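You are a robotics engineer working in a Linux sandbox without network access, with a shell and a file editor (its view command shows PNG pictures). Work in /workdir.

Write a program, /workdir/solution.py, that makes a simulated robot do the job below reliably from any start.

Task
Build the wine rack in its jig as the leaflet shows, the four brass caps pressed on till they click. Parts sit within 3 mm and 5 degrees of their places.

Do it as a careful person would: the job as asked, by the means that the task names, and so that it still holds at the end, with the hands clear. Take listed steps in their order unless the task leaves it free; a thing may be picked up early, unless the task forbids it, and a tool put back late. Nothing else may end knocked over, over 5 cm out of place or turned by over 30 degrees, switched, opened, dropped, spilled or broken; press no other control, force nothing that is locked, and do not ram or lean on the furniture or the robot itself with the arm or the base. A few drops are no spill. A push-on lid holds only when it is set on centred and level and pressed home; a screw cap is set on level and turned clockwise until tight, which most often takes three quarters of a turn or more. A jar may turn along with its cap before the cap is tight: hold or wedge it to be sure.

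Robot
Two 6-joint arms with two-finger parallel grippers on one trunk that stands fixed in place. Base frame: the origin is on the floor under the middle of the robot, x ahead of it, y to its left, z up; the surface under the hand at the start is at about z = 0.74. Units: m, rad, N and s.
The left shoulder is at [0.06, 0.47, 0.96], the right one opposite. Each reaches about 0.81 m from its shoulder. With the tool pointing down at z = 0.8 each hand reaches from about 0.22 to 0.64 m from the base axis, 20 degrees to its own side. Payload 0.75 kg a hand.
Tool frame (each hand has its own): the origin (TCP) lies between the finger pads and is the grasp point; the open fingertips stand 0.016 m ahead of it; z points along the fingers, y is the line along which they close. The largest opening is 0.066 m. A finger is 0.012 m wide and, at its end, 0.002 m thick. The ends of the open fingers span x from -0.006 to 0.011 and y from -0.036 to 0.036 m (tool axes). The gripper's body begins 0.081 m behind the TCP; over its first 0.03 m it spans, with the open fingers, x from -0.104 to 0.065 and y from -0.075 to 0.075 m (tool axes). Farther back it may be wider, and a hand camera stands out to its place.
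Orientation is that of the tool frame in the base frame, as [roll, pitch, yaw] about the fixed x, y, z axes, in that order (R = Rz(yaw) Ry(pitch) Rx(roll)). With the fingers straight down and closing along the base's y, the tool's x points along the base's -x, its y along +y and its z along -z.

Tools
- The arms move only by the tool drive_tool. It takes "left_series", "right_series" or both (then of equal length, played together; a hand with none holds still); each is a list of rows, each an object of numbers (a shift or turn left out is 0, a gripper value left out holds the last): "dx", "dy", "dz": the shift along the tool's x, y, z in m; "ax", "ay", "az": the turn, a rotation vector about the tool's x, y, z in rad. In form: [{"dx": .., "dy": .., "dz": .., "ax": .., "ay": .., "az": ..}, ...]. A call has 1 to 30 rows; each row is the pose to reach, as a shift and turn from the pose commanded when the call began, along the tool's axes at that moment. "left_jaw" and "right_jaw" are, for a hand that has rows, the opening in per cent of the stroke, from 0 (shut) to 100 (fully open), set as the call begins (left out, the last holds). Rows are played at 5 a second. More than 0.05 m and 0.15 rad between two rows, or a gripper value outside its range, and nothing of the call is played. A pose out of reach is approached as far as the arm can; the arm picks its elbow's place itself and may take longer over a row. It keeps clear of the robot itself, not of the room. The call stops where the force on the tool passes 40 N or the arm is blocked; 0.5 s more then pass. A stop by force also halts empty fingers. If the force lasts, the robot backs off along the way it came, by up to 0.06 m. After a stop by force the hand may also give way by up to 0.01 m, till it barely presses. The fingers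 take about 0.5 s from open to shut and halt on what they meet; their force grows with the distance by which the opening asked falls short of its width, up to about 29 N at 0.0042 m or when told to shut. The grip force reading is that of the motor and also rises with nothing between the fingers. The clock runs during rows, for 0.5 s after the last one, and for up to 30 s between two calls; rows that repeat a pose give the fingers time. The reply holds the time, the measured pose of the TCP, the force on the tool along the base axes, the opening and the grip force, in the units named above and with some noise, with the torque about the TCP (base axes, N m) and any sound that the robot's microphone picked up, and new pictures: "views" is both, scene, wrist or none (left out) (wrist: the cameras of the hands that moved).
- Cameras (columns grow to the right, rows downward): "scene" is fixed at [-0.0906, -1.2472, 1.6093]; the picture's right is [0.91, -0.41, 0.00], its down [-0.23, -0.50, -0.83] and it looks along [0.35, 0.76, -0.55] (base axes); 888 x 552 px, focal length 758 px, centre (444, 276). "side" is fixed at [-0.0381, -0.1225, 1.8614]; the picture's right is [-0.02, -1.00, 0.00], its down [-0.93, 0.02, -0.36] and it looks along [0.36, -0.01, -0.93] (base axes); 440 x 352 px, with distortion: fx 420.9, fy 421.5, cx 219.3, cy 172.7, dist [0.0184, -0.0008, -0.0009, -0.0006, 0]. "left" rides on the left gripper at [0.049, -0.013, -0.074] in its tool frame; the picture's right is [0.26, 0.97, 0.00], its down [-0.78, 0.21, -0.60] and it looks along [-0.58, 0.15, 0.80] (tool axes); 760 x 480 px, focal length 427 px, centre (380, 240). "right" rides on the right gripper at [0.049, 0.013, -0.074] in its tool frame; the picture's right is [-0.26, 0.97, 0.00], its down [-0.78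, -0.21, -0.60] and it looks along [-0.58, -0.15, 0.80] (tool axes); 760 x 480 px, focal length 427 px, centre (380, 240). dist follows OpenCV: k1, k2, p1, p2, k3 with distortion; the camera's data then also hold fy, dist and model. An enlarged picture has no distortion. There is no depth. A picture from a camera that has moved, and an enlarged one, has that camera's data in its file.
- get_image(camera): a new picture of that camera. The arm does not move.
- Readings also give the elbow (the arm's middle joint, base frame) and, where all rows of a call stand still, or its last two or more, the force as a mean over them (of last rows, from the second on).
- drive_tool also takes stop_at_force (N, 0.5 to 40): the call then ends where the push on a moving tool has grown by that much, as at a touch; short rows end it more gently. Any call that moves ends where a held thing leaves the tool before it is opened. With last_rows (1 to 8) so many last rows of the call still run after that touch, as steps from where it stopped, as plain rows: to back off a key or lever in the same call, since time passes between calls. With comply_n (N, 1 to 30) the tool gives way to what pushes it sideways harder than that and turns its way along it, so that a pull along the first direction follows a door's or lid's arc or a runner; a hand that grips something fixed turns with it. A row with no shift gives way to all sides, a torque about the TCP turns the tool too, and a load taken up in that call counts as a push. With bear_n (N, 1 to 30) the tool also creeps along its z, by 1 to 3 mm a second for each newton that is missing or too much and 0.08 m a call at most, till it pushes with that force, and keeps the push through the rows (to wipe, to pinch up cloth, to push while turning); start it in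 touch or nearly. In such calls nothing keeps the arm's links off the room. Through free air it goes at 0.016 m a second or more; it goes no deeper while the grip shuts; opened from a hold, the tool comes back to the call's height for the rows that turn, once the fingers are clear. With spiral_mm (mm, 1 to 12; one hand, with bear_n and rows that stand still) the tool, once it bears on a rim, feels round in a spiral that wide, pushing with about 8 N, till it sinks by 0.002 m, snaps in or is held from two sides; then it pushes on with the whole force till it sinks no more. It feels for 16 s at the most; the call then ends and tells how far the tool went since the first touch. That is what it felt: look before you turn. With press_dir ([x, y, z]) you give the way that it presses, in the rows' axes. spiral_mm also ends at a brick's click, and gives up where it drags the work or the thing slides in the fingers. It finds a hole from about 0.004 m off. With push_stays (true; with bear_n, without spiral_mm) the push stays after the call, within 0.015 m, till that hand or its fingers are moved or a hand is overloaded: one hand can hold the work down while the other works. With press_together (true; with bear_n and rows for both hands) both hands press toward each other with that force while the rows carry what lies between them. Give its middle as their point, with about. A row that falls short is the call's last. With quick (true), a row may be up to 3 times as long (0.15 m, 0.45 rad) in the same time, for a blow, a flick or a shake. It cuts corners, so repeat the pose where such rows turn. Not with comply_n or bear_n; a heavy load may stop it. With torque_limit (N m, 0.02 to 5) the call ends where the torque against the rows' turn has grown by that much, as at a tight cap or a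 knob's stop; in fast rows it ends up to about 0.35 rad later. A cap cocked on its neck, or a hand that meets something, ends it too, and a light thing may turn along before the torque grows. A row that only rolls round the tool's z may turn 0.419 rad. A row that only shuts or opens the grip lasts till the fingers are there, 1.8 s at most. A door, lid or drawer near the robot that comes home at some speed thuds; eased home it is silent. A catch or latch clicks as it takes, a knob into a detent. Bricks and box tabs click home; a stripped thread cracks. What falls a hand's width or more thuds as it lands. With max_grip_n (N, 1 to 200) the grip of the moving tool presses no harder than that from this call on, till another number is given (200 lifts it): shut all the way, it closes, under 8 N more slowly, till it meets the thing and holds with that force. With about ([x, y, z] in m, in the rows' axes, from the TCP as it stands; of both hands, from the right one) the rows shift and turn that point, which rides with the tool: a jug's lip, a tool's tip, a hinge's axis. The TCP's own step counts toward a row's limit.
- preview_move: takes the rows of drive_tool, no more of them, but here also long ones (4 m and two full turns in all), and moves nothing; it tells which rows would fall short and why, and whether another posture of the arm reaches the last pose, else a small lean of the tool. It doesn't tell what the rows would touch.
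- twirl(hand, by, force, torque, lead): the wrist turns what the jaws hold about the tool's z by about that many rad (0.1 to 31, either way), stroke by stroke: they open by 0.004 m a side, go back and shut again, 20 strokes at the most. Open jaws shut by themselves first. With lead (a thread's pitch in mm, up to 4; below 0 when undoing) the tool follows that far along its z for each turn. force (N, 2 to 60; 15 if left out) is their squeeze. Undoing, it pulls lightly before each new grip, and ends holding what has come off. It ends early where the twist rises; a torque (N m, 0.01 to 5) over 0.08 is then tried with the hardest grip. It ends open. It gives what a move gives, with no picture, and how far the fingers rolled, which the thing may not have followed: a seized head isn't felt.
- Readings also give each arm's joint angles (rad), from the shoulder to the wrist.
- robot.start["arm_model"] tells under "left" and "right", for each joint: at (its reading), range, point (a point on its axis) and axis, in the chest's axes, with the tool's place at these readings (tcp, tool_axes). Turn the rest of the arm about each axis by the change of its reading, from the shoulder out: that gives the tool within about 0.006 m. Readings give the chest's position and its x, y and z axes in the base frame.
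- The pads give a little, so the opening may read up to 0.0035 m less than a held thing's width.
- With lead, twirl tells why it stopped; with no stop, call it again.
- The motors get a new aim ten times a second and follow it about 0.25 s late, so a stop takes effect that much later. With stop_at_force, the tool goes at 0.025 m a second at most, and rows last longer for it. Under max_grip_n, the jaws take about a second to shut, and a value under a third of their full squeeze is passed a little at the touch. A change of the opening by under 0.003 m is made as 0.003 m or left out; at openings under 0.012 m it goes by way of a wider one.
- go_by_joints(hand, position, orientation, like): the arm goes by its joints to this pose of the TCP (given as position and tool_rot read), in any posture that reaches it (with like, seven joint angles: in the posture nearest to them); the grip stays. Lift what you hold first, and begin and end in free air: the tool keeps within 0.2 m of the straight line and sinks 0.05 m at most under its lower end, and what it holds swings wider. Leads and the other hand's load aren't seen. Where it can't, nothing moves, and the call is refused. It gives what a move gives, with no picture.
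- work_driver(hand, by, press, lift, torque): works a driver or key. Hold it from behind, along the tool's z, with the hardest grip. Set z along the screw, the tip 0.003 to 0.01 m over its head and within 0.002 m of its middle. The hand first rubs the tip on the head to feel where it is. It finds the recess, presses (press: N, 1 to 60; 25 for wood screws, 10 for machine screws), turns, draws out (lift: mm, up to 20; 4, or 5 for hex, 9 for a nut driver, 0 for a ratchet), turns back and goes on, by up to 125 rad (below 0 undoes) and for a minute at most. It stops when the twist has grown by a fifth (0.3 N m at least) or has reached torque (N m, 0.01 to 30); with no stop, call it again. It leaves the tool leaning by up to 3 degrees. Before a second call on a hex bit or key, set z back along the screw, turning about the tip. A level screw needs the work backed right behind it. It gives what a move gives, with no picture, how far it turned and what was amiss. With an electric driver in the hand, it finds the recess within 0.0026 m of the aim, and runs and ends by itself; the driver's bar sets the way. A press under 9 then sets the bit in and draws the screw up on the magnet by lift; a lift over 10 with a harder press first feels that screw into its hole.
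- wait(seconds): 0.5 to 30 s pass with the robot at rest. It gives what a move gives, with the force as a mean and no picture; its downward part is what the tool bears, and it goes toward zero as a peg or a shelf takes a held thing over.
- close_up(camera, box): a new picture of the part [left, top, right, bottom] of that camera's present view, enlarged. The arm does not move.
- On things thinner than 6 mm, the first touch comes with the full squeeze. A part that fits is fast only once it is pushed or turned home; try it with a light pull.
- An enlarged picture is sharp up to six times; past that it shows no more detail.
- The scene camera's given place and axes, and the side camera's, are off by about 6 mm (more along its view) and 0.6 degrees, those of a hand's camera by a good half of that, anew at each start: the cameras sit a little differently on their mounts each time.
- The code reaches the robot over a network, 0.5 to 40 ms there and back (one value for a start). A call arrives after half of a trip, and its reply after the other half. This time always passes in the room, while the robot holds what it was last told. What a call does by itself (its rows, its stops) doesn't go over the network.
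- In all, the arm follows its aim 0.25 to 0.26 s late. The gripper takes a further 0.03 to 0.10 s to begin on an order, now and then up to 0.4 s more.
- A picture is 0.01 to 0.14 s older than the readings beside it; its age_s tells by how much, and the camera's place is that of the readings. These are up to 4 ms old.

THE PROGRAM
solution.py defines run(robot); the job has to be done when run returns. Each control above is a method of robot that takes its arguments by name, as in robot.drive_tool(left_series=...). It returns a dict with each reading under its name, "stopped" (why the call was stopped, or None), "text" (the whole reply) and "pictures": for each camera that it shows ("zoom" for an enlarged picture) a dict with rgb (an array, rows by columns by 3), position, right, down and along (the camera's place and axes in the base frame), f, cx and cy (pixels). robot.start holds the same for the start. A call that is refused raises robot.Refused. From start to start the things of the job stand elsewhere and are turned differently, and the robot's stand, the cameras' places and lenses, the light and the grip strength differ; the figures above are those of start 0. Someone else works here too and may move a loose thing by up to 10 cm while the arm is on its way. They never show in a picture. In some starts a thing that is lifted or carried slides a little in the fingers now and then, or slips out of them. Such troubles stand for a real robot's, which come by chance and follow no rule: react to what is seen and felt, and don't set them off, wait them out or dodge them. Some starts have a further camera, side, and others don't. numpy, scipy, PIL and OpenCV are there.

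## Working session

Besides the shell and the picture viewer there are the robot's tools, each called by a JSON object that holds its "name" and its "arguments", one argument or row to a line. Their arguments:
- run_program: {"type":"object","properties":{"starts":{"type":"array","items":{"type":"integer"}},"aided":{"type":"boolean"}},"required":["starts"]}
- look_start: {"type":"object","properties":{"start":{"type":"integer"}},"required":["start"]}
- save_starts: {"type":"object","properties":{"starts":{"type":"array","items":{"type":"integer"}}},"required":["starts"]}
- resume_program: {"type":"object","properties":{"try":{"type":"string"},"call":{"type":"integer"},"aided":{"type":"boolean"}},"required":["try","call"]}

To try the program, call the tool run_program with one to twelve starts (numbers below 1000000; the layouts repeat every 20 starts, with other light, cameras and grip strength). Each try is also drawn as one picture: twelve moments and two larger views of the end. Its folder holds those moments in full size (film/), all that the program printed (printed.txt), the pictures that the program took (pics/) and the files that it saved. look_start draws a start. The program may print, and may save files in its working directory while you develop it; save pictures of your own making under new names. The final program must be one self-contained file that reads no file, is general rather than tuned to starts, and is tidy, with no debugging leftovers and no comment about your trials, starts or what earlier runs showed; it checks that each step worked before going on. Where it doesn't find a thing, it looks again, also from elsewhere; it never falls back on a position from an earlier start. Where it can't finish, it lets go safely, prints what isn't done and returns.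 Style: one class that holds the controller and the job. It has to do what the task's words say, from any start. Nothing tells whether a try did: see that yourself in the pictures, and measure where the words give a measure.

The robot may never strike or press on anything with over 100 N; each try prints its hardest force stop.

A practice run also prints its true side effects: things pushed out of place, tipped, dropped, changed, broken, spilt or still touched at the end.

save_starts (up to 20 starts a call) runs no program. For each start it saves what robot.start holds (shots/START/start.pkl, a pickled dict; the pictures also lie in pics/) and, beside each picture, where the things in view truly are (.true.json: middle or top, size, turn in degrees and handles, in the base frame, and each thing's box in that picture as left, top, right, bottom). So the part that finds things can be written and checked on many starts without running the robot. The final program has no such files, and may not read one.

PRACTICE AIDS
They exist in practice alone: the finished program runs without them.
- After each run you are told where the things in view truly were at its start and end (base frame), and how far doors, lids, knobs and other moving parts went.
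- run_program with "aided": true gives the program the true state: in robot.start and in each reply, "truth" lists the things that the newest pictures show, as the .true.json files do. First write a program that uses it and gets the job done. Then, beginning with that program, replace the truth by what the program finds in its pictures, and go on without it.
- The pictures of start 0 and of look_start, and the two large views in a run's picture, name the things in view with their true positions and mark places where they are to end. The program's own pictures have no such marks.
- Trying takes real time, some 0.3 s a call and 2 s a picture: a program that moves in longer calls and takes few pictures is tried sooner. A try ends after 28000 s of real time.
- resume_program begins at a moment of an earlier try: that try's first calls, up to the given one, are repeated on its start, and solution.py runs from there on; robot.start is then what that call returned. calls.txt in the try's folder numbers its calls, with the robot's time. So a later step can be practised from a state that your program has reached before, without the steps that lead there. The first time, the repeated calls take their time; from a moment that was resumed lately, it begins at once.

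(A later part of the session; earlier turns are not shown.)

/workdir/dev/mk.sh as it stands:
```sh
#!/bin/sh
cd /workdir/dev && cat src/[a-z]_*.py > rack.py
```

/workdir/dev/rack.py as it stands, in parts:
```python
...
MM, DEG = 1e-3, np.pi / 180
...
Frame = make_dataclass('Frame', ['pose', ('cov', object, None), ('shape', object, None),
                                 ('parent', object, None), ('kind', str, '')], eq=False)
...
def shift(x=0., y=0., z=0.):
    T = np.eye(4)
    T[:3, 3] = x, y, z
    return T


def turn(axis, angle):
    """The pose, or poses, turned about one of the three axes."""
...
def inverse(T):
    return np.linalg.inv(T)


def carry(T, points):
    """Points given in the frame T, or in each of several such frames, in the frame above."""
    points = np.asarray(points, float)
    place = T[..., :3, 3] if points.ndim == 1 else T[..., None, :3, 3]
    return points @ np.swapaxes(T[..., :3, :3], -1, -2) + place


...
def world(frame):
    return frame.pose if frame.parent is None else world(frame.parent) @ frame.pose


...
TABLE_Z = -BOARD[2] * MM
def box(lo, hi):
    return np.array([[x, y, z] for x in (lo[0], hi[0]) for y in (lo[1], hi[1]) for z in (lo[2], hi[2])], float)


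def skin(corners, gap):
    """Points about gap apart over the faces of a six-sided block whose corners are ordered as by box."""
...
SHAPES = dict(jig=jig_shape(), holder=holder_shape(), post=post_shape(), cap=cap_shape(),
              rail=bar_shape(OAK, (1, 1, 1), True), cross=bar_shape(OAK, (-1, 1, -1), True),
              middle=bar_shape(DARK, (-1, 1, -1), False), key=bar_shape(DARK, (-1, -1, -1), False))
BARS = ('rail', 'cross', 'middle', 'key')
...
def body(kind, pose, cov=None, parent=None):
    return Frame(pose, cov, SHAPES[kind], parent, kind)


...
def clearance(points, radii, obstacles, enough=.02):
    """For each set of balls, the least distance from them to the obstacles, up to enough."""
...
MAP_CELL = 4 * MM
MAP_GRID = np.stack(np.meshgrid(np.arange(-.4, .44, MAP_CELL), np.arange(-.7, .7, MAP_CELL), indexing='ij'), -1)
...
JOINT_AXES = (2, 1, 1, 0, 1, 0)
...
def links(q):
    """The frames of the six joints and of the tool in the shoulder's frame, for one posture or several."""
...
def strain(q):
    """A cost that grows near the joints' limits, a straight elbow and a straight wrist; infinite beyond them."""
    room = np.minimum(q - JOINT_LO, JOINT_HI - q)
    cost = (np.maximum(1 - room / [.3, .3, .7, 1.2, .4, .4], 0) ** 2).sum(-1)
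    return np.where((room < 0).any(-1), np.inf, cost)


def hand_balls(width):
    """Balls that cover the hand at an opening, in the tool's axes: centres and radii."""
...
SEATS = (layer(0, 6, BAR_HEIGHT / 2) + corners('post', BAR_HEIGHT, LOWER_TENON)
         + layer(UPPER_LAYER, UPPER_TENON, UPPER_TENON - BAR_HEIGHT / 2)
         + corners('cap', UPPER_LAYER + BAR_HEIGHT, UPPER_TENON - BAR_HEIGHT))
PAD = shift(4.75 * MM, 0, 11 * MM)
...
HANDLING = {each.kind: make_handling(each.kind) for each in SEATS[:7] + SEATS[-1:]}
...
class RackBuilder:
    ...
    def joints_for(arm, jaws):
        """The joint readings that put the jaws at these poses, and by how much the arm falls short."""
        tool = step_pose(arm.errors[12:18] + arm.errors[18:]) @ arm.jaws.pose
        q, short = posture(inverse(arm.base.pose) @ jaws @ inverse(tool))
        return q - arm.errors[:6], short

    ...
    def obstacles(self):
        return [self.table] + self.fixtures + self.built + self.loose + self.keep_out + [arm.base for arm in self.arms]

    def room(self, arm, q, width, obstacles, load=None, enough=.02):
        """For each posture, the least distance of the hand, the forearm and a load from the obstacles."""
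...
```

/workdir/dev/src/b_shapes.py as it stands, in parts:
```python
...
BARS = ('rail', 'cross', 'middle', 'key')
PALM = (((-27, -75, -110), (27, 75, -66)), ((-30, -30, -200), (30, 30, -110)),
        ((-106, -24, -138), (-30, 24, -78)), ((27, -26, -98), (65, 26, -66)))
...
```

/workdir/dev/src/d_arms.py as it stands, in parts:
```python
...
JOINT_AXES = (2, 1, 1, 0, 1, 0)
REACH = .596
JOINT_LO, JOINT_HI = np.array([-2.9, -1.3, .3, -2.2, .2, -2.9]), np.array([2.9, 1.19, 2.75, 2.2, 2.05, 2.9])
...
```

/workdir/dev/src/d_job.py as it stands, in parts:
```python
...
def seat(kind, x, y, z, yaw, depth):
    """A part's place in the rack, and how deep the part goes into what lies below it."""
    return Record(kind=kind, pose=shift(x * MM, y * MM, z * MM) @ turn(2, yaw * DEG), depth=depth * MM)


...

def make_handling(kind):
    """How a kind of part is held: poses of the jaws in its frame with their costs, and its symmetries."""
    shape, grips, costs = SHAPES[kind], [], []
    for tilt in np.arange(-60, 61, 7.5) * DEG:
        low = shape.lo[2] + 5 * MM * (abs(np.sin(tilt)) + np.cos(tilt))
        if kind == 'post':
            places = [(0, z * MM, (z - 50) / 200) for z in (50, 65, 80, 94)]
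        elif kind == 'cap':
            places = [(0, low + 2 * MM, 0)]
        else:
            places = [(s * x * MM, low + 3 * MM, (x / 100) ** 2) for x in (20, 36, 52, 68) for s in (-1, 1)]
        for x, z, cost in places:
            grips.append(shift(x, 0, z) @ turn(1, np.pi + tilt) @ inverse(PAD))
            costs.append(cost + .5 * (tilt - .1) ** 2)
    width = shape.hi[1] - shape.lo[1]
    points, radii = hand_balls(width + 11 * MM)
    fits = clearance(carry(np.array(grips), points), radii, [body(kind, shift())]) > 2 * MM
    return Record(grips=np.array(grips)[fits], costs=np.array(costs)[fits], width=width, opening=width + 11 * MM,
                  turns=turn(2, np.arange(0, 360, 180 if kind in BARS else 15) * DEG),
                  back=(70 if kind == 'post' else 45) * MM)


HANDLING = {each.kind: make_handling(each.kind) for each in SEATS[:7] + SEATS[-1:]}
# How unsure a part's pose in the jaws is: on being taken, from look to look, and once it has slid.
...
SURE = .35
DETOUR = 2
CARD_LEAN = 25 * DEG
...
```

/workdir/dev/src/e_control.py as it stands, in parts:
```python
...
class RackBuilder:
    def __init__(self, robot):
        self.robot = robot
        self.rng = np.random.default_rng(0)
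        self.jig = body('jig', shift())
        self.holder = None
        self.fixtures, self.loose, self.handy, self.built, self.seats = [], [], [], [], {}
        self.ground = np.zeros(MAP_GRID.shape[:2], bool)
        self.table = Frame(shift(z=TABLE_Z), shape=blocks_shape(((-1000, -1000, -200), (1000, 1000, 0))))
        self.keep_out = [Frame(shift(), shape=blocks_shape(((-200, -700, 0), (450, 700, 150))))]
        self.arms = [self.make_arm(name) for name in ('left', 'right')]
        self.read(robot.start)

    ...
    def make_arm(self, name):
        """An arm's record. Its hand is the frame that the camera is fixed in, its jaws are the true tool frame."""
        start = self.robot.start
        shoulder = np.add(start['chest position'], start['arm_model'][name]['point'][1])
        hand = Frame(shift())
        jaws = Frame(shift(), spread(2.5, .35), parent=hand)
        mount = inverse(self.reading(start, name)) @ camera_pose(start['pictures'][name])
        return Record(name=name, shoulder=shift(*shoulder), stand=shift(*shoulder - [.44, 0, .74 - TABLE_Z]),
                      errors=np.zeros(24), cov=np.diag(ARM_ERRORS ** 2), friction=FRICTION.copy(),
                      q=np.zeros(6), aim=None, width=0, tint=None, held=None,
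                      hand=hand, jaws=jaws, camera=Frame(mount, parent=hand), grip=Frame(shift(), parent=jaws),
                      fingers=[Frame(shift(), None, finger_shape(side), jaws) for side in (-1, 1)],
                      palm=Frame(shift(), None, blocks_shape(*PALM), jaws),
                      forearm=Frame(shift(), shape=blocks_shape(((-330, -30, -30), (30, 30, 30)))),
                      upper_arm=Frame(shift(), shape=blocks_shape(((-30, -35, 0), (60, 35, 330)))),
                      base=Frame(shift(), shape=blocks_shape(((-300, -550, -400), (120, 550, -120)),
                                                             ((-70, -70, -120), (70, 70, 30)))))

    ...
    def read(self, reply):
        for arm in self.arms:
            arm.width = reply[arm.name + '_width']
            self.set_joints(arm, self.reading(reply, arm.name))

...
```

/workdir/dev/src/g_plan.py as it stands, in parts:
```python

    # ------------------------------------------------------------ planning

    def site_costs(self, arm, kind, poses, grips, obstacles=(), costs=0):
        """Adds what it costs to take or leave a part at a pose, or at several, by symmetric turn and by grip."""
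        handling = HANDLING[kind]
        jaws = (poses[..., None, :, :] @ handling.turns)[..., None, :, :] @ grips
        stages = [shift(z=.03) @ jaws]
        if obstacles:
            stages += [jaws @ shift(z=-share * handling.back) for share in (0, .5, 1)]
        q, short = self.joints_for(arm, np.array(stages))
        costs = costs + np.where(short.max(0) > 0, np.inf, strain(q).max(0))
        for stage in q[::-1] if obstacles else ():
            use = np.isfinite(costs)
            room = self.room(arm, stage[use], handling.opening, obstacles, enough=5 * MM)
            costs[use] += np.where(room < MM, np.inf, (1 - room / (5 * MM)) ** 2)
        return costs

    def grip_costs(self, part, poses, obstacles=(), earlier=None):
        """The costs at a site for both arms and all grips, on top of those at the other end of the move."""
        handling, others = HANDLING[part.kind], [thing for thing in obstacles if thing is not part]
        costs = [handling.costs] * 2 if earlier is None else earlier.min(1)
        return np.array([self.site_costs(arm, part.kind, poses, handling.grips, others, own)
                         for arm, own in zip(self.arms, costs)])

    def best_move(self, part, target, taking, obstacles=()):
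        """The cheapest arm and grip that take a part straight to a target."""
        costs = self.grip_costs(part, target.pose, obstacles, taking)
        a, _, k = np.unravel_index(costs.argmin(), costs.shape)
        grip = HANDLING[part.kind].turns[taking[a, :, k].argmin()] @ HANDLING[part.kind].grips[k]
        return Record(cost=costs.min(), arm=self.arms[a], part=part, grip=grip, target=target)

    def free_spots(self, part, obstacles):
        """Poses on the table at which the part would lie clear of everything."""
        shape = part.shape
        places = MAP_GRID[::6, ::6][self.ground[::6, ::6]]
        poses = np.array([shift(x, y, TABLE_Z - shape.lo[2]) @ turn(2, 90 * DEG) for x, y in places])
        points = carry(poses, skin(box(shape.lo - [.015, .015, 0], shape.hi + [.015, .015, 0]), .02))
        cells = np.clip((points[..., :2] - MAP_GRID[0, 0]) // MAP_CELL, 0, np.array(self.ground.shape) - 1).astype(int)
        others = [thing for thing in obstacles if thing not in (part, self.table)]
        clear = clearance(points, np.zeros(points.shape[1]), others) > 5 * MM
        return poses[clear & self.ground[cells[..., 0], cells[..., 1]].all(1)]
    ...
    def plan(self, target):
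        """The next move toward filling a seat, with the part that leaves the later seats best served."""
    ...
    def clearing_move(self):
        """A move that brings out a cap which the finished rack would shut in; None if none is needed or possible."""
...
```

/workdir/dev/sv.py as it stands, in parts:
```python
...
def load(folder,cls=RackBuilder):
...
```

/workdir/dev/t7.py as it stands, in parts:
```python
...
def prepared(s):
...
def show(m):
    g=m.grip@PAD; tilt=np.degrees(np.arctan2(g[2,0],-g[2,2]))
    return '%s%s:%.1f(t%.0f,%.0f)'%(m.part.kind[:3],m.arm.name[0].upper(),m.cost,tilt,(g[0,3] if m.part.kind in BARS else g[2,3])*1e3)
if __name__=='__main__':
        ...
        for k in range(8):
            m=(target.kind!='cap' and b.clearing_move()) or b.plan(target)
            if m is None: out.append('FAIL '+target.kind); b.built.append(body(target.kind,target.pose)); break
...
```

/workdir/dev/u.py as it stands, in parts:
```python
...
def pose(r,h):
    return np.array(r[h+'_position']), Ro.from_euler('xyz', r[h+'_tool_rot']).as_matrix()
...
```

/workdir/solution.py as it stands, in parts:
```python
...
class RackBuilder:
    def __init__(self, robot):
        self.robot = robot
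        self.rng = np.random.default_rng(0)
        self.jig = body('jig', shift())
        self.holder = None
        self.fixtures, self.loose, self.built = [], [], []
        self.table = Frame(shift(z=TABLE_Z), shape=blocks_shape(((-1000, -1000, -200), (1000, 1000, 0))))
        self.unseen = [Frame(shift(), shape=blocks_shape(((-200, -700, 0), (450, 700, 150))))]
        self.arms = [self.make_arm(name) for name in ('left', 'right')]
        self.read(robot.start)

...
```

View /workdir/dev/m1.png

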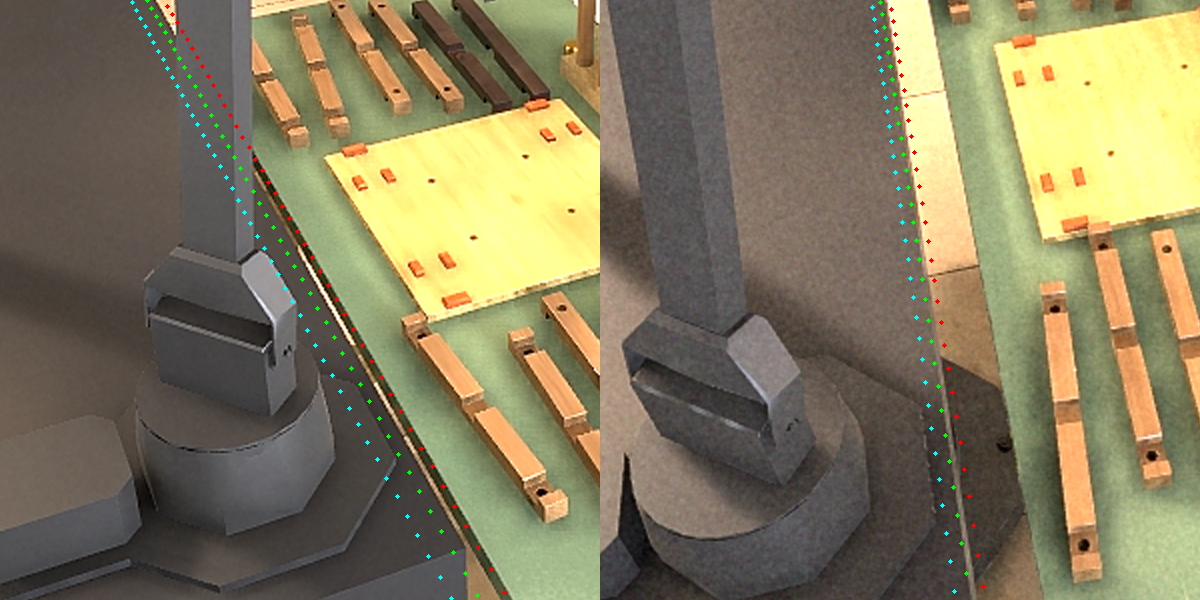

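```bash
cd /workdir/dev; python - <<'EOF'
def sub(f,*pairs):
    s=open('src/'+f).read()
    for a,b in pairs:
        assert a in s,a
        s=s.replace(a,b)
    open('src/'+f,'w').write(s)
open('ed.py','w').write('''def sub(f,*pairs):
    s=open('/workdir/dev/src/'+f).read()
    for a,b in pairs:
        assert a in s,a
        s=s.replace(a,b)
    open('/workdir/dev/src/'+f,'w').write(s)
def between(f,a,b,new):
    s=open('/workdir/dev/src/'+f).read(); i=s.index(a); j=s.index(b,i) if b else len(s)
    open('/workdir/dev/src/'+f,'w').write(s[:i]+new+s[j:])
''')
sub('e_control.py',('(120, 550, -120)','(115, 550, -127)'),('(-70, -70, -120)','(-70, -70, -127)'))
sub('b_shapes.py',('(27, 75, -66)','(27, 75, -79)'))
sub('d_arms.py',('REACH = .596','REACH = .6'))
sub('d_job.py',("places = [(0, low + 2 * MM, 0)]","places = [(0, low + 2 * MM, 0), (0, low + 5.5 * MM, 2)]"),
 ("for tilt in np.arange(-60, 61, 7.5) * DEG:","for tilt in np.arange(*((-66, 67) if kind == 'post' else (-48, 49)), 6) * DEG:"))
sub('g_plan.py',("np.where(room < MM, np.inf, (1 - room / (5 * MM)) ** 2)","np.where(room < -MM, np.inf, 2 * (1 - room / (5 * MM)) ** 2)"))
EOF
./mk.sh;  export OMP_NUM_THREADS=1 OPENBLAS_NUM_THREADS=1; (timeout 500 python t7.py 0 1 3 6 7 > o1 2>&1 &  timeout 500 python t7.py 2 5 4 8 9 10 > o2 2>&1; wait); cat o1 o2
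```

```text
0 28s capR:2.2(t18,8)->(0.18,-0.12) raiR:0.3(t36,-20) raiL:0.2(t30,20) croL:0.2(t-18,-20) croR:0.1(t12,-20) midR:0.0(t6,-20) keyR:0.1(t6,36) posR:0.1(t36,50) posL:0.2(t36,50) posR:0.2(t36,50) posR:0.4(t42,50) raiR:0.2(t24,-20) raiR:0.9(t-12,68) croL:0.2(t30,20) croR:0.0(t6,-20) midL:2.6(t6,20)->(-0.11,0.31) midR:0.6(t-30,-52) keyL:0.3(t36,-36) capR:0.0(t6,7) capL:0.4(t30,9) capR:0.1(t24,9) FAIL cap
1 20s capR:2.5(t30,9)->(0.06,-0.17) capR:2.5(t36,9)->(-0.09,-0.17) raiR:0.4(t30,-36) raiL:0.1(t24,20) croL:0.2(t30,-20) croR:0.0(t6,-20) midR:0.0(t6,20) keyR:0.5(t-12,-20) posR:0.5(t48,65) posL:0.5(t48,50) posR:1.1(t54,94) posL:1.2(t54,94) raiR:0.2(t30,-20) raiL:0.1(t24,-20) croL:0.1(t24,-20) croR:0.0(t6,20) FAIL middle keyL:0.9(t36,-52) capR:0.0(t12,8) capR:0.0(t18,8) capR:0.0(t18,8) capR:1.7(t-48,9)
3 24s capR:3.2(t-36,9)->(0.18,-0.27) raiR:0.4(t30,-36) raiL:0.1(t24,20) croL:0.1(t24,-20) croR:0.0(t6,-20) midR:0.0(t6,20) keyR:0.1(t6,36) posR:0.6(t48,65) posL:0.9(t54,94) posR:1.1(t54,94) posL:0.5(t48,65) raiR:0.2(t30,-20) raiL:0.1(t18,20) croL:0.1(t24,-20) croR:0.0(t6,20) midL:1.2(t-48,-52) FAIL key capR:0.0(t18,8) capR:0.0(t12,8) capR:0.0(t18,8) capR:0.7(t-42,9)
6 19s capR:2.2(t30,9)->(0.20,-0.24) raiR:0.5(t36,-20) raiL:0.1(t30,20) croL:0.3(t-24,-20) croR:0.0(t6,-20) midL:2.4(t6,20)->(-0.14,0.31) midR:0.3(t30,-36) keyR:0.1(t6,-36) posR:0.1(t36,50) posL:0.3(t42,50) posR:0.2(t36,50) posR:0.5(t48,65) raiR:0.2(t18,-20) raiL:0.3(t-30,-20) croL:0.2(t30,-20) croR:0.0(t6,-20) midR:0.0(t6,-20) keyL:0.4(t36,-36) capR:0.0(t12,8) capR:0.0(t12,8) capR:0.0(t6,7) capR:0.8(t30,9)
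7 21s capR:2.2(t24,9)->(0.18,-0.17) capR:2.3(t12,8)->(0.18,-0.12) raiR:0.3(t30,-20) raiL:0.1(t24,20) croL:0.1(t12,20) croR:0.0(t6,20) midR:0.0(t6,-20) keyL:0.3(t30,-36) posR:0.2(t36,50) posL:0.1(t36,50) posR:0.5(t42,50) posL:0.3(t42,50) raiR:0.3(t18,20) raiL:0.3(t12,20) croL:0.1(t12,20) croR:0.0(t6,-20) midL:0.8(t-42,-36) keyR:0.1(t6,-36) capR:0.0(t12,8) capR:0.0(t6,7) capR:0.2(t24,9) capL:0.3(t30,9)
2 18s capR:3.0(t-36,9)->(0.18,-0.24) raiR:0.5(t30,-36) raiR:0.1(t12,-20) croL:0.0(t6,-20) croR:0.0(t6,-20) midR:0.1(t24,20) keyR:0.1(t12,36) posL:0.2(t36,65) posL:0.1(t36,50) posL:0.7(t48,80) posL:0.1(t-12,50) raiL:0.7(t30,-20) raiL:1.8(t-0,-20) croL:0.0(t6,-20) croR:0.0(t6,-20) midL:0.1(t12,-20) keyL:0.1(t6,-36) capR:0.0(t6,7) capR:0.2(t30,9) capR:0.0(t18,8) capL:0.0(t12,8)
5 24s raiR:0.2(t30,20) raiL:0.2(t30,20) croL:0.3(t-24,-20) croR:0.0(t6,-20) midL:2.5(t6,20)->(-0.11,0.31) midR:0.0(t6,-20) keyR:0.1(t6,-36) posR:0.1(t36,50) posL:0.3(t42,50) posR:0.2(t36,50) posR:0.5(t48,65) raiR:0.1(t18,20) raiR:0.4(t-6,52) croL:0.2(t30,-20) croR:0.0(t6,-20) midR:0.6(t-30,-52) keyL:0.4(t36,-36) capR:0.0(t12,8) capR:0.0(t6,7) capR:2.0(t-48,9) FAIL cap
4 26s capR:2.5(t-30,9)->(-0.02,-0.17) raiR:0.5(t36,36) raiL:0.1(t24,20) croL:0.1(t24,-20) croR:0.0(t6,-20) midR:0.0(t6,20) keyR:0.1(t6,36) posR:0.7(t54,80) posL:0.8(t54,94) posR:1.3(t60,94) posL:0.4(t42,65) raiR:0.4(t36,20) raiL:0.1(t24,20) croL:0.1(t24,-20) croR:0.0(t6,-20) midL:1.3(t-48,-52) keyL:0.5(t36,-36) capR:0.0(t18,8) capR:0.3(t30,9) capR:0.3(t30,9) capL:1.0(t36,9)
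8 16s capR:2.8(t36,9)->(0.13,-0.22) raiR:0.4(t30,36) raiL:0.1(t24,20) croL:0.1(t24,20) croR:0.0(t6,-20) midR:0.0(t6,20) keyR:1.2(t12,-20) posR:0.7(t54,80) posL:0.8(t54,94) posR:1.3(t54,94) posL:0.4(t42,65) raiR:0.3(t36,20) raiR:0.1(t-12,-20) croL:0.1(t24,-20) croR:0.0(t6,-20) midL:1.3(t-48,-52) keyL:0.5(t36,-36) capR:0.0(t6,7) capR:0.0(t12,8) capR:0.2(t30,9) capR:1.7(t-42,9)
9 19s capR:2.2(t24,9)->(0.13,-0.17) raiR:0.2(t30,-20) raiL:0.1(t18,20) croL:0.1(t12,-20) croR:0.0(t6,-20) midR:0.0(t6,-20) keyR:0.1(t6,-36) posR:0.2(t36,50) posL:0.1(t36,50) posR:0.4(t42,50) posL:0.3(t42,50) raiR:0.1(t18,-20) raiL:0.2(t12,20) croL:0.1(t12,-20) croR:0.0(t6,-20) FAIL middle keyL:0.3(t30,-36) capR:0.0(t12,8) capR:0.0(t18,8) capR:0.0(t6,7) capR:0.4(t36,9)
10 17s capR:3.8(t-42,9)->(0.08,-0.17) raiR:1.4(t36,-52) raiL:0.0(t6,20) croL:0.0(t6,20) croR:0.0(t6,20) midL:0.2(t24,-20) keyL:1.4(t-12,36) posL:0.5(t48,80) posL:0.1(t36,50) posL:1.8(t60,94) posL:0.2(t36,50) raiL:0.9(t36,36) raiR:0.0(t12,20) croL:0.0(t6,20) croR:0.0(t6,-20) midR:0.2(t36,20) keyR:0.2(t18,36) capR:0.0(t18,8) capR:0.3(t30,9) capR:0.7(t36,9) capL:0.2(t30,9)
```

```bash
cd /workdir/dev; cat > t8.py <<'EOF'
from t7 import *
def why(b,arm,part,pose,obst):
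    h=HANDLING[part.kind]; kin=b.site_costs(arm,part.kind,pose,h.grips,[Frame(shift(z=-5),shape=SHAPES['cap'])],h.costs)
    out=[]
    for f in np.argsort(kin.ravel())[:200:25]:
        i,k=np.unravel_index(f,kin.shape)
        if np.isinf(kin[i,k]): break
        J=pose@h.turns[i]@h.grips[k]; q=b.joints_for(arm,np.array([J,shift(z=.03)@J,J@shift(z=-h.back)]))[0]
        r=[(b.room(arm,q,h.opening,[o]).min(),o.kind or ('wall' if o in b.keep_out else 'table' if o is b.table else 'base')) for o in obst if o is not part]
        g=h.grips[k]@PAD; out.append('t%.0f,y%d:%s%.0f'%(np.degrees(np.arctan2(g[2,0],-g[2,2])),i,min(r)[1],min(r)[0]*1e3))
    return out
for s in map(int,sys.argv[1:]):
    b=prepared(s)
    for target in SEATS:
        for k in range(8):
            m=b.plan(target)
            if m is None and target.kind!='cap' or target is SEATS[10]:
                for p in b.loose:
                    if (p.kind==target.kind and m is None) or (p.kind=='cap' and p.pose[0,3]>.2 and 0<p.pose[1,3]<.2):
                        print(s,p.kind,p.pose[:2,3].round(3),'spots',len(b.free_spots(p,b.obstacles())))
                        for a in b.arms: print('  ',a.name,'pick',*why(b,a,p,p.pose,b.obstacles()),'| place',*(why(b,a,p,target.pose,b.obstacles()) if m is None else []))
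            if m is None: b.built.append(body(target.kind,target.pose)); break
            m.part.pose=m.target.pose
            if m.target is target: b.loose.remove(m.part); b.built.append(m.part); break
EOF
export OMP_NUM_THREADS=1 OPENBLAS_NUM_THREADS=1; (timeout 500 python t8.py 0 1 3 > o1 2>&1 &  timeout 500 python t8.py 5 9 > o2 2>&1; wait); cat o1 o2
```

```text
0 cap [0.221 0.056] spots 156
   left pick | place
   right pick t42,y13:middle-17 t-42,y1:post-16 | place
1 middle [0.083 0.311] spots 92
   left pick t6,y1:table6 t24,y1:table6 t-0,y0:table6 t-6,y0:table6 t-6,y1:table6 t-42,y0:table5 | place t-48,y0:rail-1
   right pick | place t6,y1:base20 t-24,y0:base20 t6,y0:base20 t6,y1:base20 t-36,y0:base20 t18,y0:base20
3 key [0.174 0.328] spots 113
   left pick | place t42,y0:middle4 t-42,y1:cross2
   right pick | place t6,y1:middle3 t-24,y0:middle-2 t18,y1:base20 t-24,y0:base20 t48,y1:cross8 t-42,y0:middle12
5 cap [0.224 0.06 ] spots 212
   left pick | place
   right pick t48,y13:middle-20 t-48,y1:post-17 | place
9 middle [0.223 0.327] spots 114
   left pick t30,y1:wall-13 t-24,y0:wall-8 | place t-48,y0:rail5
   right pick | place t6,y0:base20 t6,y0:base20 t30,y1:base20 t-36,y0:rail15 t-18,y1:base20 t-36,y0:base20 t-36,y0:rail4
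```

```bash
cd /workdir/dev; python - <<'EOF'
from ed import *
between('d_job.py','def make_handling','HANDLING =','''def grip_pose(kind, along, height, tilt, roll=0):
    """The jaws in a part's frame, the fingertips' lowest corner at a height over its underside."""
    low = SHAPES[kind].lo[2] + 5 * MM * (abs(np.sin(tilt)) + np.cos(tilt)) + 14 * MM * abs(np.sin(roll))
    return shift(along, 0, low + height) @ turn(0, roll) @ turn(1, np.pi + tilt) @ inverse(PAD)


def make_handling(kind):
    """How a kind of part is held: poses of the jaws in its frame with their costs, and its symmetries."""
    if kind == 'post':
        places, steepest = [(0, z, (z - 60) / 200) for z in (60, 75, 90, 104)], 66
    elif kind == 'cap':
        places, steepest = [(0, 2, 0)], 48
    else:
        places, steepest = [(s * x, 3, (x / 100) ** 2) for x in (20, 36, 52, 68) for s in (-1, 1)], 42
    tilts = np.arange(-steepest, steepest + 1, 6) * DEG
    grips = np.array([grip_pose(kind, x * MM, z * MM, tilt) for x, z, _ in places for tilt in tilts])
    costs = np.array([cost + .5 * (tilt - .1) ** 2 for _, _, cost in places for tilt in tilts])
    width = SHAPES[kind].hi[1] - SHAPES[kind].lo[1]
    points, radii = hand_balls(width + 10 * MM)
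    fits = clearance(carry(grips, points), radii, [body(kind, shift())]) > 1.5 * MM
    return Record(kind=kind, grips=grips[fits], costs=costs[fits], width=width, opening=width + 10 * MM,
                  turns=turn(2, np.arange(0, 360, 180 if kind in BARS else 15) * DEG),
                  back=(70 if kind == 'post' else 45) * MM)


''')
open('src/g_plan.py','w').write('''
    # ------------------------------------------------------------ planning

    def stance_costs(self, arm, handling, jaws, obstacles, worst=1):
        """What it costs to take or leave a part with the jaws at these poses; infinite from worst mm amiss."""
        stages = [shift(z=.03) @ jaws]
        if obstacles:
            stages += [jaws @ shift(z=-share * handling.back) for share in (0, .5, 1)]
        q, short = self.joints_for(arm, np.array(stages))
        short = short.max(0) / MM
        costs = np.where(short > worst - 1, np.inf, strain(q).max(0) + short)
        for stage in q[1:] if obstacles else ():
            use = np.isfinite(costs)
            room = self.room(arm, stage[use], handling.opening, obstacles, enough=5 * MM) / MM
            costs[use] += np.where(room < -worst, np.inf, (1 - room / 5) ** 2)
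        return costs

    def site_costs(self, handling, poses, obstacles=()):
        """The costs of having a part at a pose, or at each of several: by arm, pose, symmetric turn and grip."""
        jaws = (poses[..., None, :, :] @ handling.turns)[..., None, :, :] @ handling.grips
        return np.array([self.stance_costs(arm, handling, jaws, obstacles) for arm in self.arms]) + handling.costs / 2

    def best_move(self, part, handling, taking, leaving, target):
        """The cheapest arm and grip for a move, from the costs at its two ends."""
        costs = taking + leaving.min(1, keepdims=True)
        a, turned, k = np.unravel_index(costs.argmin(), costs.shape)
        return Record(cost=costs.min(), arm=self.arms[a], part=part, target=target,
                      grip=handling.turns[turned] @ handling.grips[k])

    def scene_at(self, index, without=None):
        """The obstacles that there will be when a seat's turn comes."""
        wanted = {each.kind for each in SEATS[index:]}
        present = [thing for thing in self.obstacles()
                   if thing is not without and (thing not in self.loose or thing.kind in wanted)]
        return present + [body(each.kind, each.pose) for each in SEATS[len(self.built):index]]

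    def assign(self, kind):
        """The direct moves that fill the open seats of a kind most cheaply, in the seats' order."""
        handling, parts = HANDLING[kind], [part for part in self.loose if part.kind == kind]
        moves = []
        for index in [k for k in range(len(self.built), len(SEATS)) if SEATS[k].kind == kind][:len(parts)]:
            if not moves or SEATS[index - 1].kind != kind:
                takings = [self.site_costs(handling, world(part), self.scene_at(index, part)) for part in parts]
            leaving = self.site_costs(handling, SEATS[index].pose, self.scene_at(index))
            moves.append([self.best_move(part, handling, taking, leaving, SEATS[index])
                          for part, taking in zip(parts, takings)])
        costs = np.array([[min(move.cost, 2 * DETOUR) for move in row] for row in moves]).reshape(len(moves), len(parts))
        costs[:1] += [[10 * np.isinf(move.cost) * (kind == 'post') for move in row] for row in moves[:1]]
        return [moves[i][k] for i, k in zip(*linear_sum_assignment(costs))]

    def skewed_grip(self, part, obstacles):
        """A way to hold, a little askew, a part that no square grip reaches."""
        handling, bar = HANDLING[part.kind], part.kind in BARS
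        lo = np.array([-np.pi, -.09 * bar, 2 * MM, -45 * DEG, -15 * DEG])
        hi = np.array([np.pi, .09 * bar, 6 * MM, 45 * DEG, 15 * DEG])
        choices = []
        for arm in self.arms:
            trials = self.rng.uniform(lo, hi, (1500, 5))
            for scale in (.06, .04, .02, .01, 0):
                yaws = np.round(trials[:, 0] / np.pi) * np.pi if bar else trials[:, 0]
                grips = turn(2, yaws) @ np.array([grip_pose(part.kind, *row[1:]) for row in trials])
                costs = self.stance_costs(arm, handling, world(part) @ grips, obstacles, 15 if scale else 2)
                costs += (trials[:, 4] / hi[4]) ** 2 + (trials[:, 2] / hi[2]) ** 2 + (trials[:, 1] / .1) ** 2
                best = np.argsort(costs)[:30]
                trials = np.clip(np.tile(trials[best], (8, 1)) + scale * (hi - lo) * self.rng.normal(size=(240, 5)), lo, hi)
            choices.append((grips[best[0]], costs[best[0]]))
        grips, costs = map(np.array, zip(*choices))
        taking = np.full((2, len(handling.turns), 2), np.inf)
        taking[[0, 1], 0, [0, 1]] = costs
        return Record(**{**vars(handling), 'grips': grips, 'costs': np.zeros(2)}), taking

    def free_spots(self, part, obstacles):
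        """Poses on the table at which the part would lie clear of everything."""
        shape = part.shape
        places = MAP_GRID[::6, ::6][self.ground[::6, ::6]]
        poses = np.array([shift(x, y, TABLE_Z - shape.lo[2]) @ turn(2, 90 * DEG) for x, y in places])
        points = carry(poses, skin(box(shape.lo - [.008, .008, 0], shape.hi + [.008, .008, 0]), .015))
        cells = np.clip((points[..., :2] - MAP_GRID[0, 0]) // MAP_CELL, 0, np.array(self.ground.shape) - 1).astype(int)
        others = [thing for thing in obstacles if thing not in (part, self.table)]
        clear = clearance(points, np.zeros(points.shape[1]), others) > 5 * MM
        return poses[clear & self.ground[cells[..., 0], cells[..., 1]].all(1)]

    def detour(self, part, target):
        """The move to a spot on the table from which the part can go on to its seat when that one's turn comes."""
        index = [each is target for each in SEATS].index(True)
        now, later = self.scene_at(len(self.built), part), self.scene_at(index, part)
        square = handling = HANDLING[part.kind]
        taking = self.site_costs(handling, world(part), now)
        if taking.min() > 2 * DETOUR:
            handling, taking = min((handling, taking), self.skewed_grip(part, now), key=lambda way: way[1].min())
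        best, spots = Record(cost=np.inf), self.free_spots(part, now + later)
        if taking.min() == np.inf or not len(spots):
            return best
        leaving = self.site_costs(square, target.pose, later).min(1, keepdims=True)
        estimate = sum((self.site_costs(way, spots) + end[:, None]).min((0, 2, 3))
                       for way, end in ((handling, taking.min(1, keepdims=True)), (square, leaving)))
        estimate += DETOUR + np.linalg.norm(spots[:, :2, 3] - world(part)[:2, 3], axis=1) / 2
        for _ in range(25):
            k = estimate.argmin()
            if estimate[k] + .2 >= best.cost:
                break
            move = self.best_move(part, handling, taking, self.site_costs(handling, spots[k], now),
                                  Record(kind=part.kind, pose=spots[k], depth=0))
            move.cost += DETOUR + (self.site_costs(square, spots[k], later) + leaving).min()
            best = move if move.cost < best.cost else best
            estimate += np.linalg.norm(spots[:, :2, 3] - spots[k, :2, 3], axis=1) < .05
            estimate[k] = np.inf
        return best

    def plan(self):
        """The next move: one that brings out a part which the growing rack would shut in, or one for the next seat."""
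        kind = SEATS[len(self.built)].kind
        for later in ('cap', *BARS) if kind == 'post' else ('cap',):
            if later not in self.handy and later != kind:
                awkward = [move for move in self.assign(later) if move.cost > 2 * DETOUR]
                for move in awkward:
                    detour = self.detour(move.part, move.target)
                    if detour.cost < move.cost:
                        return detour
                if not awkward:
                    self.handy.add(later)
        for move in self.assign(kind)[:1]:
            if move.cost > 2 * DETOUR and kind != 'post':
                move = min(move, self.detour(move.part, move.target), key=lambda each: each.cost)
            if move.cost < np.inf:
                return move
        return None
''')
sub('e_control.py',("self.fixtures, self.loose, self.handy, self.built, self.seats = [], [], [], [], {}","self.fixtures, self.loose, self.built = [], [], []\n        self.seats, self.handy = {}, set()"))
sub('d_job.py',("DETOUR = 2","DETOUR = 1.2"))
s=open('t7.py').read().replace("m=(target.kind!='cap' and b.clearing_move()) or b.plan(target)","m=b.plan()").replace("'%s%s:%.1f(t%.0f,%.0f)'%(m.part.kind[:3],m.arm.name[0].upper(),m.cost,tilt,(g[0,3] if m.part.kind in BARS else g[2,3])*1e3)","'%s%s%.1f(%.0f%s)'%(m.part.kind[:2],m.arm.name[0].upper(),m.cost,tilt,' r%.0f'%np.degrees(g[2,1]) if abs(g[2,1])>.001 else '')")
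open('t7.py','w').write(s)
EOF
./mk.sh;  export OMP_NUM_THREADS=1 OPENBLAS_NUM_THREADS=1; (timeout 560 python t7.py 0 1 3 6 7 > o1 2>&1 &  timeout 560 python t7.py 5 9 2 4 8 10 > o2 2>&1; wait); cat o1 o2
```

```text
0 72s caR1.4(18)->(0.18,-0.15) raR0.3(36) raL0.2(30) crL0.2(-18) crR0.0(6) miR0.0(6) keR0.1(-6) miL1.8(6)->(-0.09,0.28) poR0.6(54) poL0.2(36) poR0.1(36) poR0.2(36) caR3.4(-33 r11)->(0.13,-0.17) raR0.2(24) raL0.8(30) crL0.2(30) crR0.1(12) miR0.6(-30) keL0.3(36) caR0.0(12) caL0.4(30) caR0.0(6) caR0.1(30)
1 53s caR1.6(36)->(0.06,-0.17) caR2.2(30)->(0.06,-0.22) raR0.4(30) raL0.1(24) crL0.2(30) crR0.0(6) miR0.0(6) keR0.4(-12) poR1.2(60) poL1.3(60) poR0.5(48) poL0.6(48) raR0.2(36) raL0.1(24) crL0.1(24) crR0.0(6) miL2.1(6)->(-0.16,0.21) miR0.8(24) keL0.9(36) caR0.0(6) caR0.0(12) caR0.0(18) caR0.9(-42)
3 35s caR2.7(-36)->(-0.11,0.16) raR0.4(30) raL0.1(24) crL0.1(24) crR0.0(6) miR0.0(6) keR0.1(12) keL2.6(11 r-10)->(0.13,0.33) poR1.3(60) poL0.4(42) poR0.6(48) poL0.8(54) raR0.2(30) raL0.1(24) crL0.1(24) crR0.0(6) miL1.8(-42) keL0.4(36) caR0.0(12) caR0.0(18) caR0.1(18) caL0.5(36)
6 40s caR1.3(30)->(0.20,-0.24) raR0.5(36) raL0.2(30) crL0.3(-24) crR0.0(6) miR0.0(6) keR0.1(12) miL1.9(6)->(-0.09,0.28) poR0.6(54) poL0.3(42) poR0.1(36) poR0.2(42) raR0.2(18) raL0.2(24) crL0.2(30) crR0.0(6) miR0.7(-30) keL0.4(36) caR0.6(24) caR0.0(12) caR0.0(6) caR0.1(30)
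7 38s caR1.4(12)->(0.18,-0.12) caR1.6(24)->(0.18,-0.17) raR0.1(18) raL0.1(24) crL0.1(12) crR0.0(6) miR0.0(6) keR0.1(12) poR0.6(54) poL0.4(48) poR0.2(36) poL0.1(36) raR0.3(24) raL0.2(24) crL0.1(12) crR0.0(6) miL0.8(-42) keL0.2(30) caR0.0(12) caR0.1(30) caR0.0(6) caL0.3(36)
5 67s raR0.2(30) raL0.2(30) crL0.3(-24) crR0.0(6) miR0.0(6) keR0.1(12) miL1.6(6)->(-0.11,0.28) poR0.6(54) poL0.3(42) poR0.1(36) poR0.2(42) caR3.3(-35 r13)->(0.20,-0.12) raR0.1(18) raR0.3(-12) crL0.2(30) crR0.0(6) miR0.4(-30) keL0.4(36) caR0.0(12) caR0.1(24) caR0.0(6) caR1.1(36)
9 41s caR1.6(24)->(0.13,-0.17) raR0.2(30) raR0.1(24) crL0.1(12) crR0.0(6) miR0.0(6) keR0.1(12) miL2.5(23 r-8)->(-0.16,0.28) poR0.6(54) poL0.4(48) poR0.2(36) poL0.1(36) raR0.1(18) raL0.1(18) crL0.1(12) crR0.0(6) miR0.6(30) keL0.3(30) caR0.0(6) caR0.0(12) caR0.0(12) caR0.3(36)
2 40s caR2.8(-42)->(-0.16,0.16) raR0.5(30) raL0.0(12) crL0.0(6) crR0.0(6) miL0.1(12) keR0.1(12) poL0.1(-18) poL0.1(24) poL0.7(48) poL0.1(36) raR0.2(36) raL1.3(-0) crL0.0(6) crR0.0(6) miR0.1(24) keL0.1(12) caR0.0(6) caL0.0(12) caR0.1(24) caL0.1(24)
4 34s caR2.0(36)->(-0.09,0.16) raR0.5(30) raL0.1(24) crL0.1(24) crR0.0(6) miR0.0(6) keR0.1(12) poR1.6(-60) poL0.4(42) poR0.7(54) poL0.8(54) raR0.3(36) raL0.1(24) crL0.1(24) crR0.0(6) miL2.0(-42) keL0.5(36) caR0.2(30) caL0.0(18) caR0.2(30) caL1.0(36)
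8 34s caR2.4(36)->(-0.09,0.16) raR0.4(30) raR0.0(-0) crL0.1(24) crR0.0(6) miR0.0(6) keR1.1(12) poR0.7(54) poL0.4(42) poR1.3(54) poL0.8(54) raR0.3(36) raL0.1(24) crL0.1(24) crR0.0(6) miL1.9(-42) keL0.5(36) caR0.0(6) caR0.8(36) caR0.1(24) caL0.4(36)
10 32s caR3.3(-42)->(-0.16,0.07) raR1.4(36) raL0.1(12) crL0.0(6) crR0.0(6) miL0.2(24) keL1.4(-12) poL0.5(48) poL0.3(48) poL1.8(60) poL0.1(36) raL0.7(36) raR0.0(12) crL0.0(6) crR0.0(6) miR0.2(36) keR0.1(24) caR0.0(18) caL0.2(30) caR0.6(36) caL0.3(36)
```

```bash
cd /workdir/dev; python - <<'EOF'
from rack import *
import pickle,glob
np.set_printoptions(precision=2,suppress=True,linewidth=150)
for f in sorted(glob.glob('../runs/*/id.pkl')):
    log=pickle.load(open(f,'rb')); E=[];T=[]
    if len(log[0])<8: print(f,len(log[0])); continue
    for name,_,aims,q,qr,t,F,M in log:
        *J,tool=links(q); ax=np.array([A[:3,a] for A,a in zip(J,JOINT_AXES)]); lev=tool[:3,3]-np.array([A[:3,3] for A in J])
        T.append(np.cross(ax,lev)@F+ax@M); E.append(aims[-1]-q)
    E=np.array(E);T=np.array(T)
    print(f,len(E))
    for j in range(6):
        a=np.polyfit(E[:,j],T[:,j],1); print('  j',j,'k',round(a[0],1),'tau0',round(a[1],2),'sd e',round(E[:,j].std()*1e3,1),'sd tau',round(T[:,j].std(),2),'corr',round(np.corrcoef(E[:,j],T[:,j])[0,1],2))
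EOF
grep -n "bear\|stop_at" ../runs/00[2-6]*/calls.txt | head -5; ls ../runs/005_start0 ../runs/004_start0
```

```text
../runs/008_start0/id.pkl 208
  j 0 k 21.3 tau0 0.94 sd e 2.2 sd tau 0.19 corr 0.25
  j 1 k -2.0 tau0 -0.63 sd e 14.1 sd tau 0.4 corr -0.07
  j 2 k 3.7 tau0 -0.3 sd e 6.8 sd tau 0.43 corr 0.06
  j 3 k 5.7 tau0 0.1 sd e 2.9 sd tau 0.17 corr 0.1
  j 4 k 20.6 tau0 0.22 sd e 4.9 sd tau 0.51 corr 0.2
  j 5 k 3.6 tau0 -0.83 sd e 2.8 sd tau 0.05 corr 0.21
../runs/009_start0/id.pkl 134
  j 0 k 39.5 tau0 -0.07 sd e 1.7 sd tau 0.61 corr 0.11
  j 1 k -74.5 tau0 -1.59 sd e 6.9 sd tau 1.57 corr -0.33
  j 2 k 59.8 tau0 0.32 sd e 7.6 sd tau 2.56 corr 0.18
  j 3 k -6.6 tau0 -0.07 sd e 1.5 sd tau 0.22 corr -0.04
  j 4 k -129.9 tau0 0.32 sd e 5.9 sd tau 1.75 corr -0.43
  j 5 k -1.7 tau0 -0.0 sd e 3.8 sd tau 0.03 corr -0.23
../runs/010_start0/id.pkl 147
  j 0 k -10.6 tau0 -0.03 sd e 1.5 sd tau 0.54 corr -0.03
  j 1 k -61.3 tau0 -1.16 sd e 13.3 sd tau 1.51 corr -0.54
  j 2 k -93.2 tau0 -0.67 sd e 3.6 sd tau 2.15 corr -0.16
  j 3 k -20.9 tau0 -0.01 sd e 2.7 sd tau 0.19 corr -0.31
  j 4 k 71.1 tau0 -0.26 sd e 3.4 sd tau 1.64 corr 0.15
  j 5 k -5.0 tau0 -0.01 sd e 2.2 sd tau 0.03 corr -0.43
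../runs/004_start0:
calls.txt
film
film.png
pics
printed.txt
solution.py

../runs/005_start0:
calls.txt
film
film.png
log.pkl
pics
printed.txt
solution.py
```

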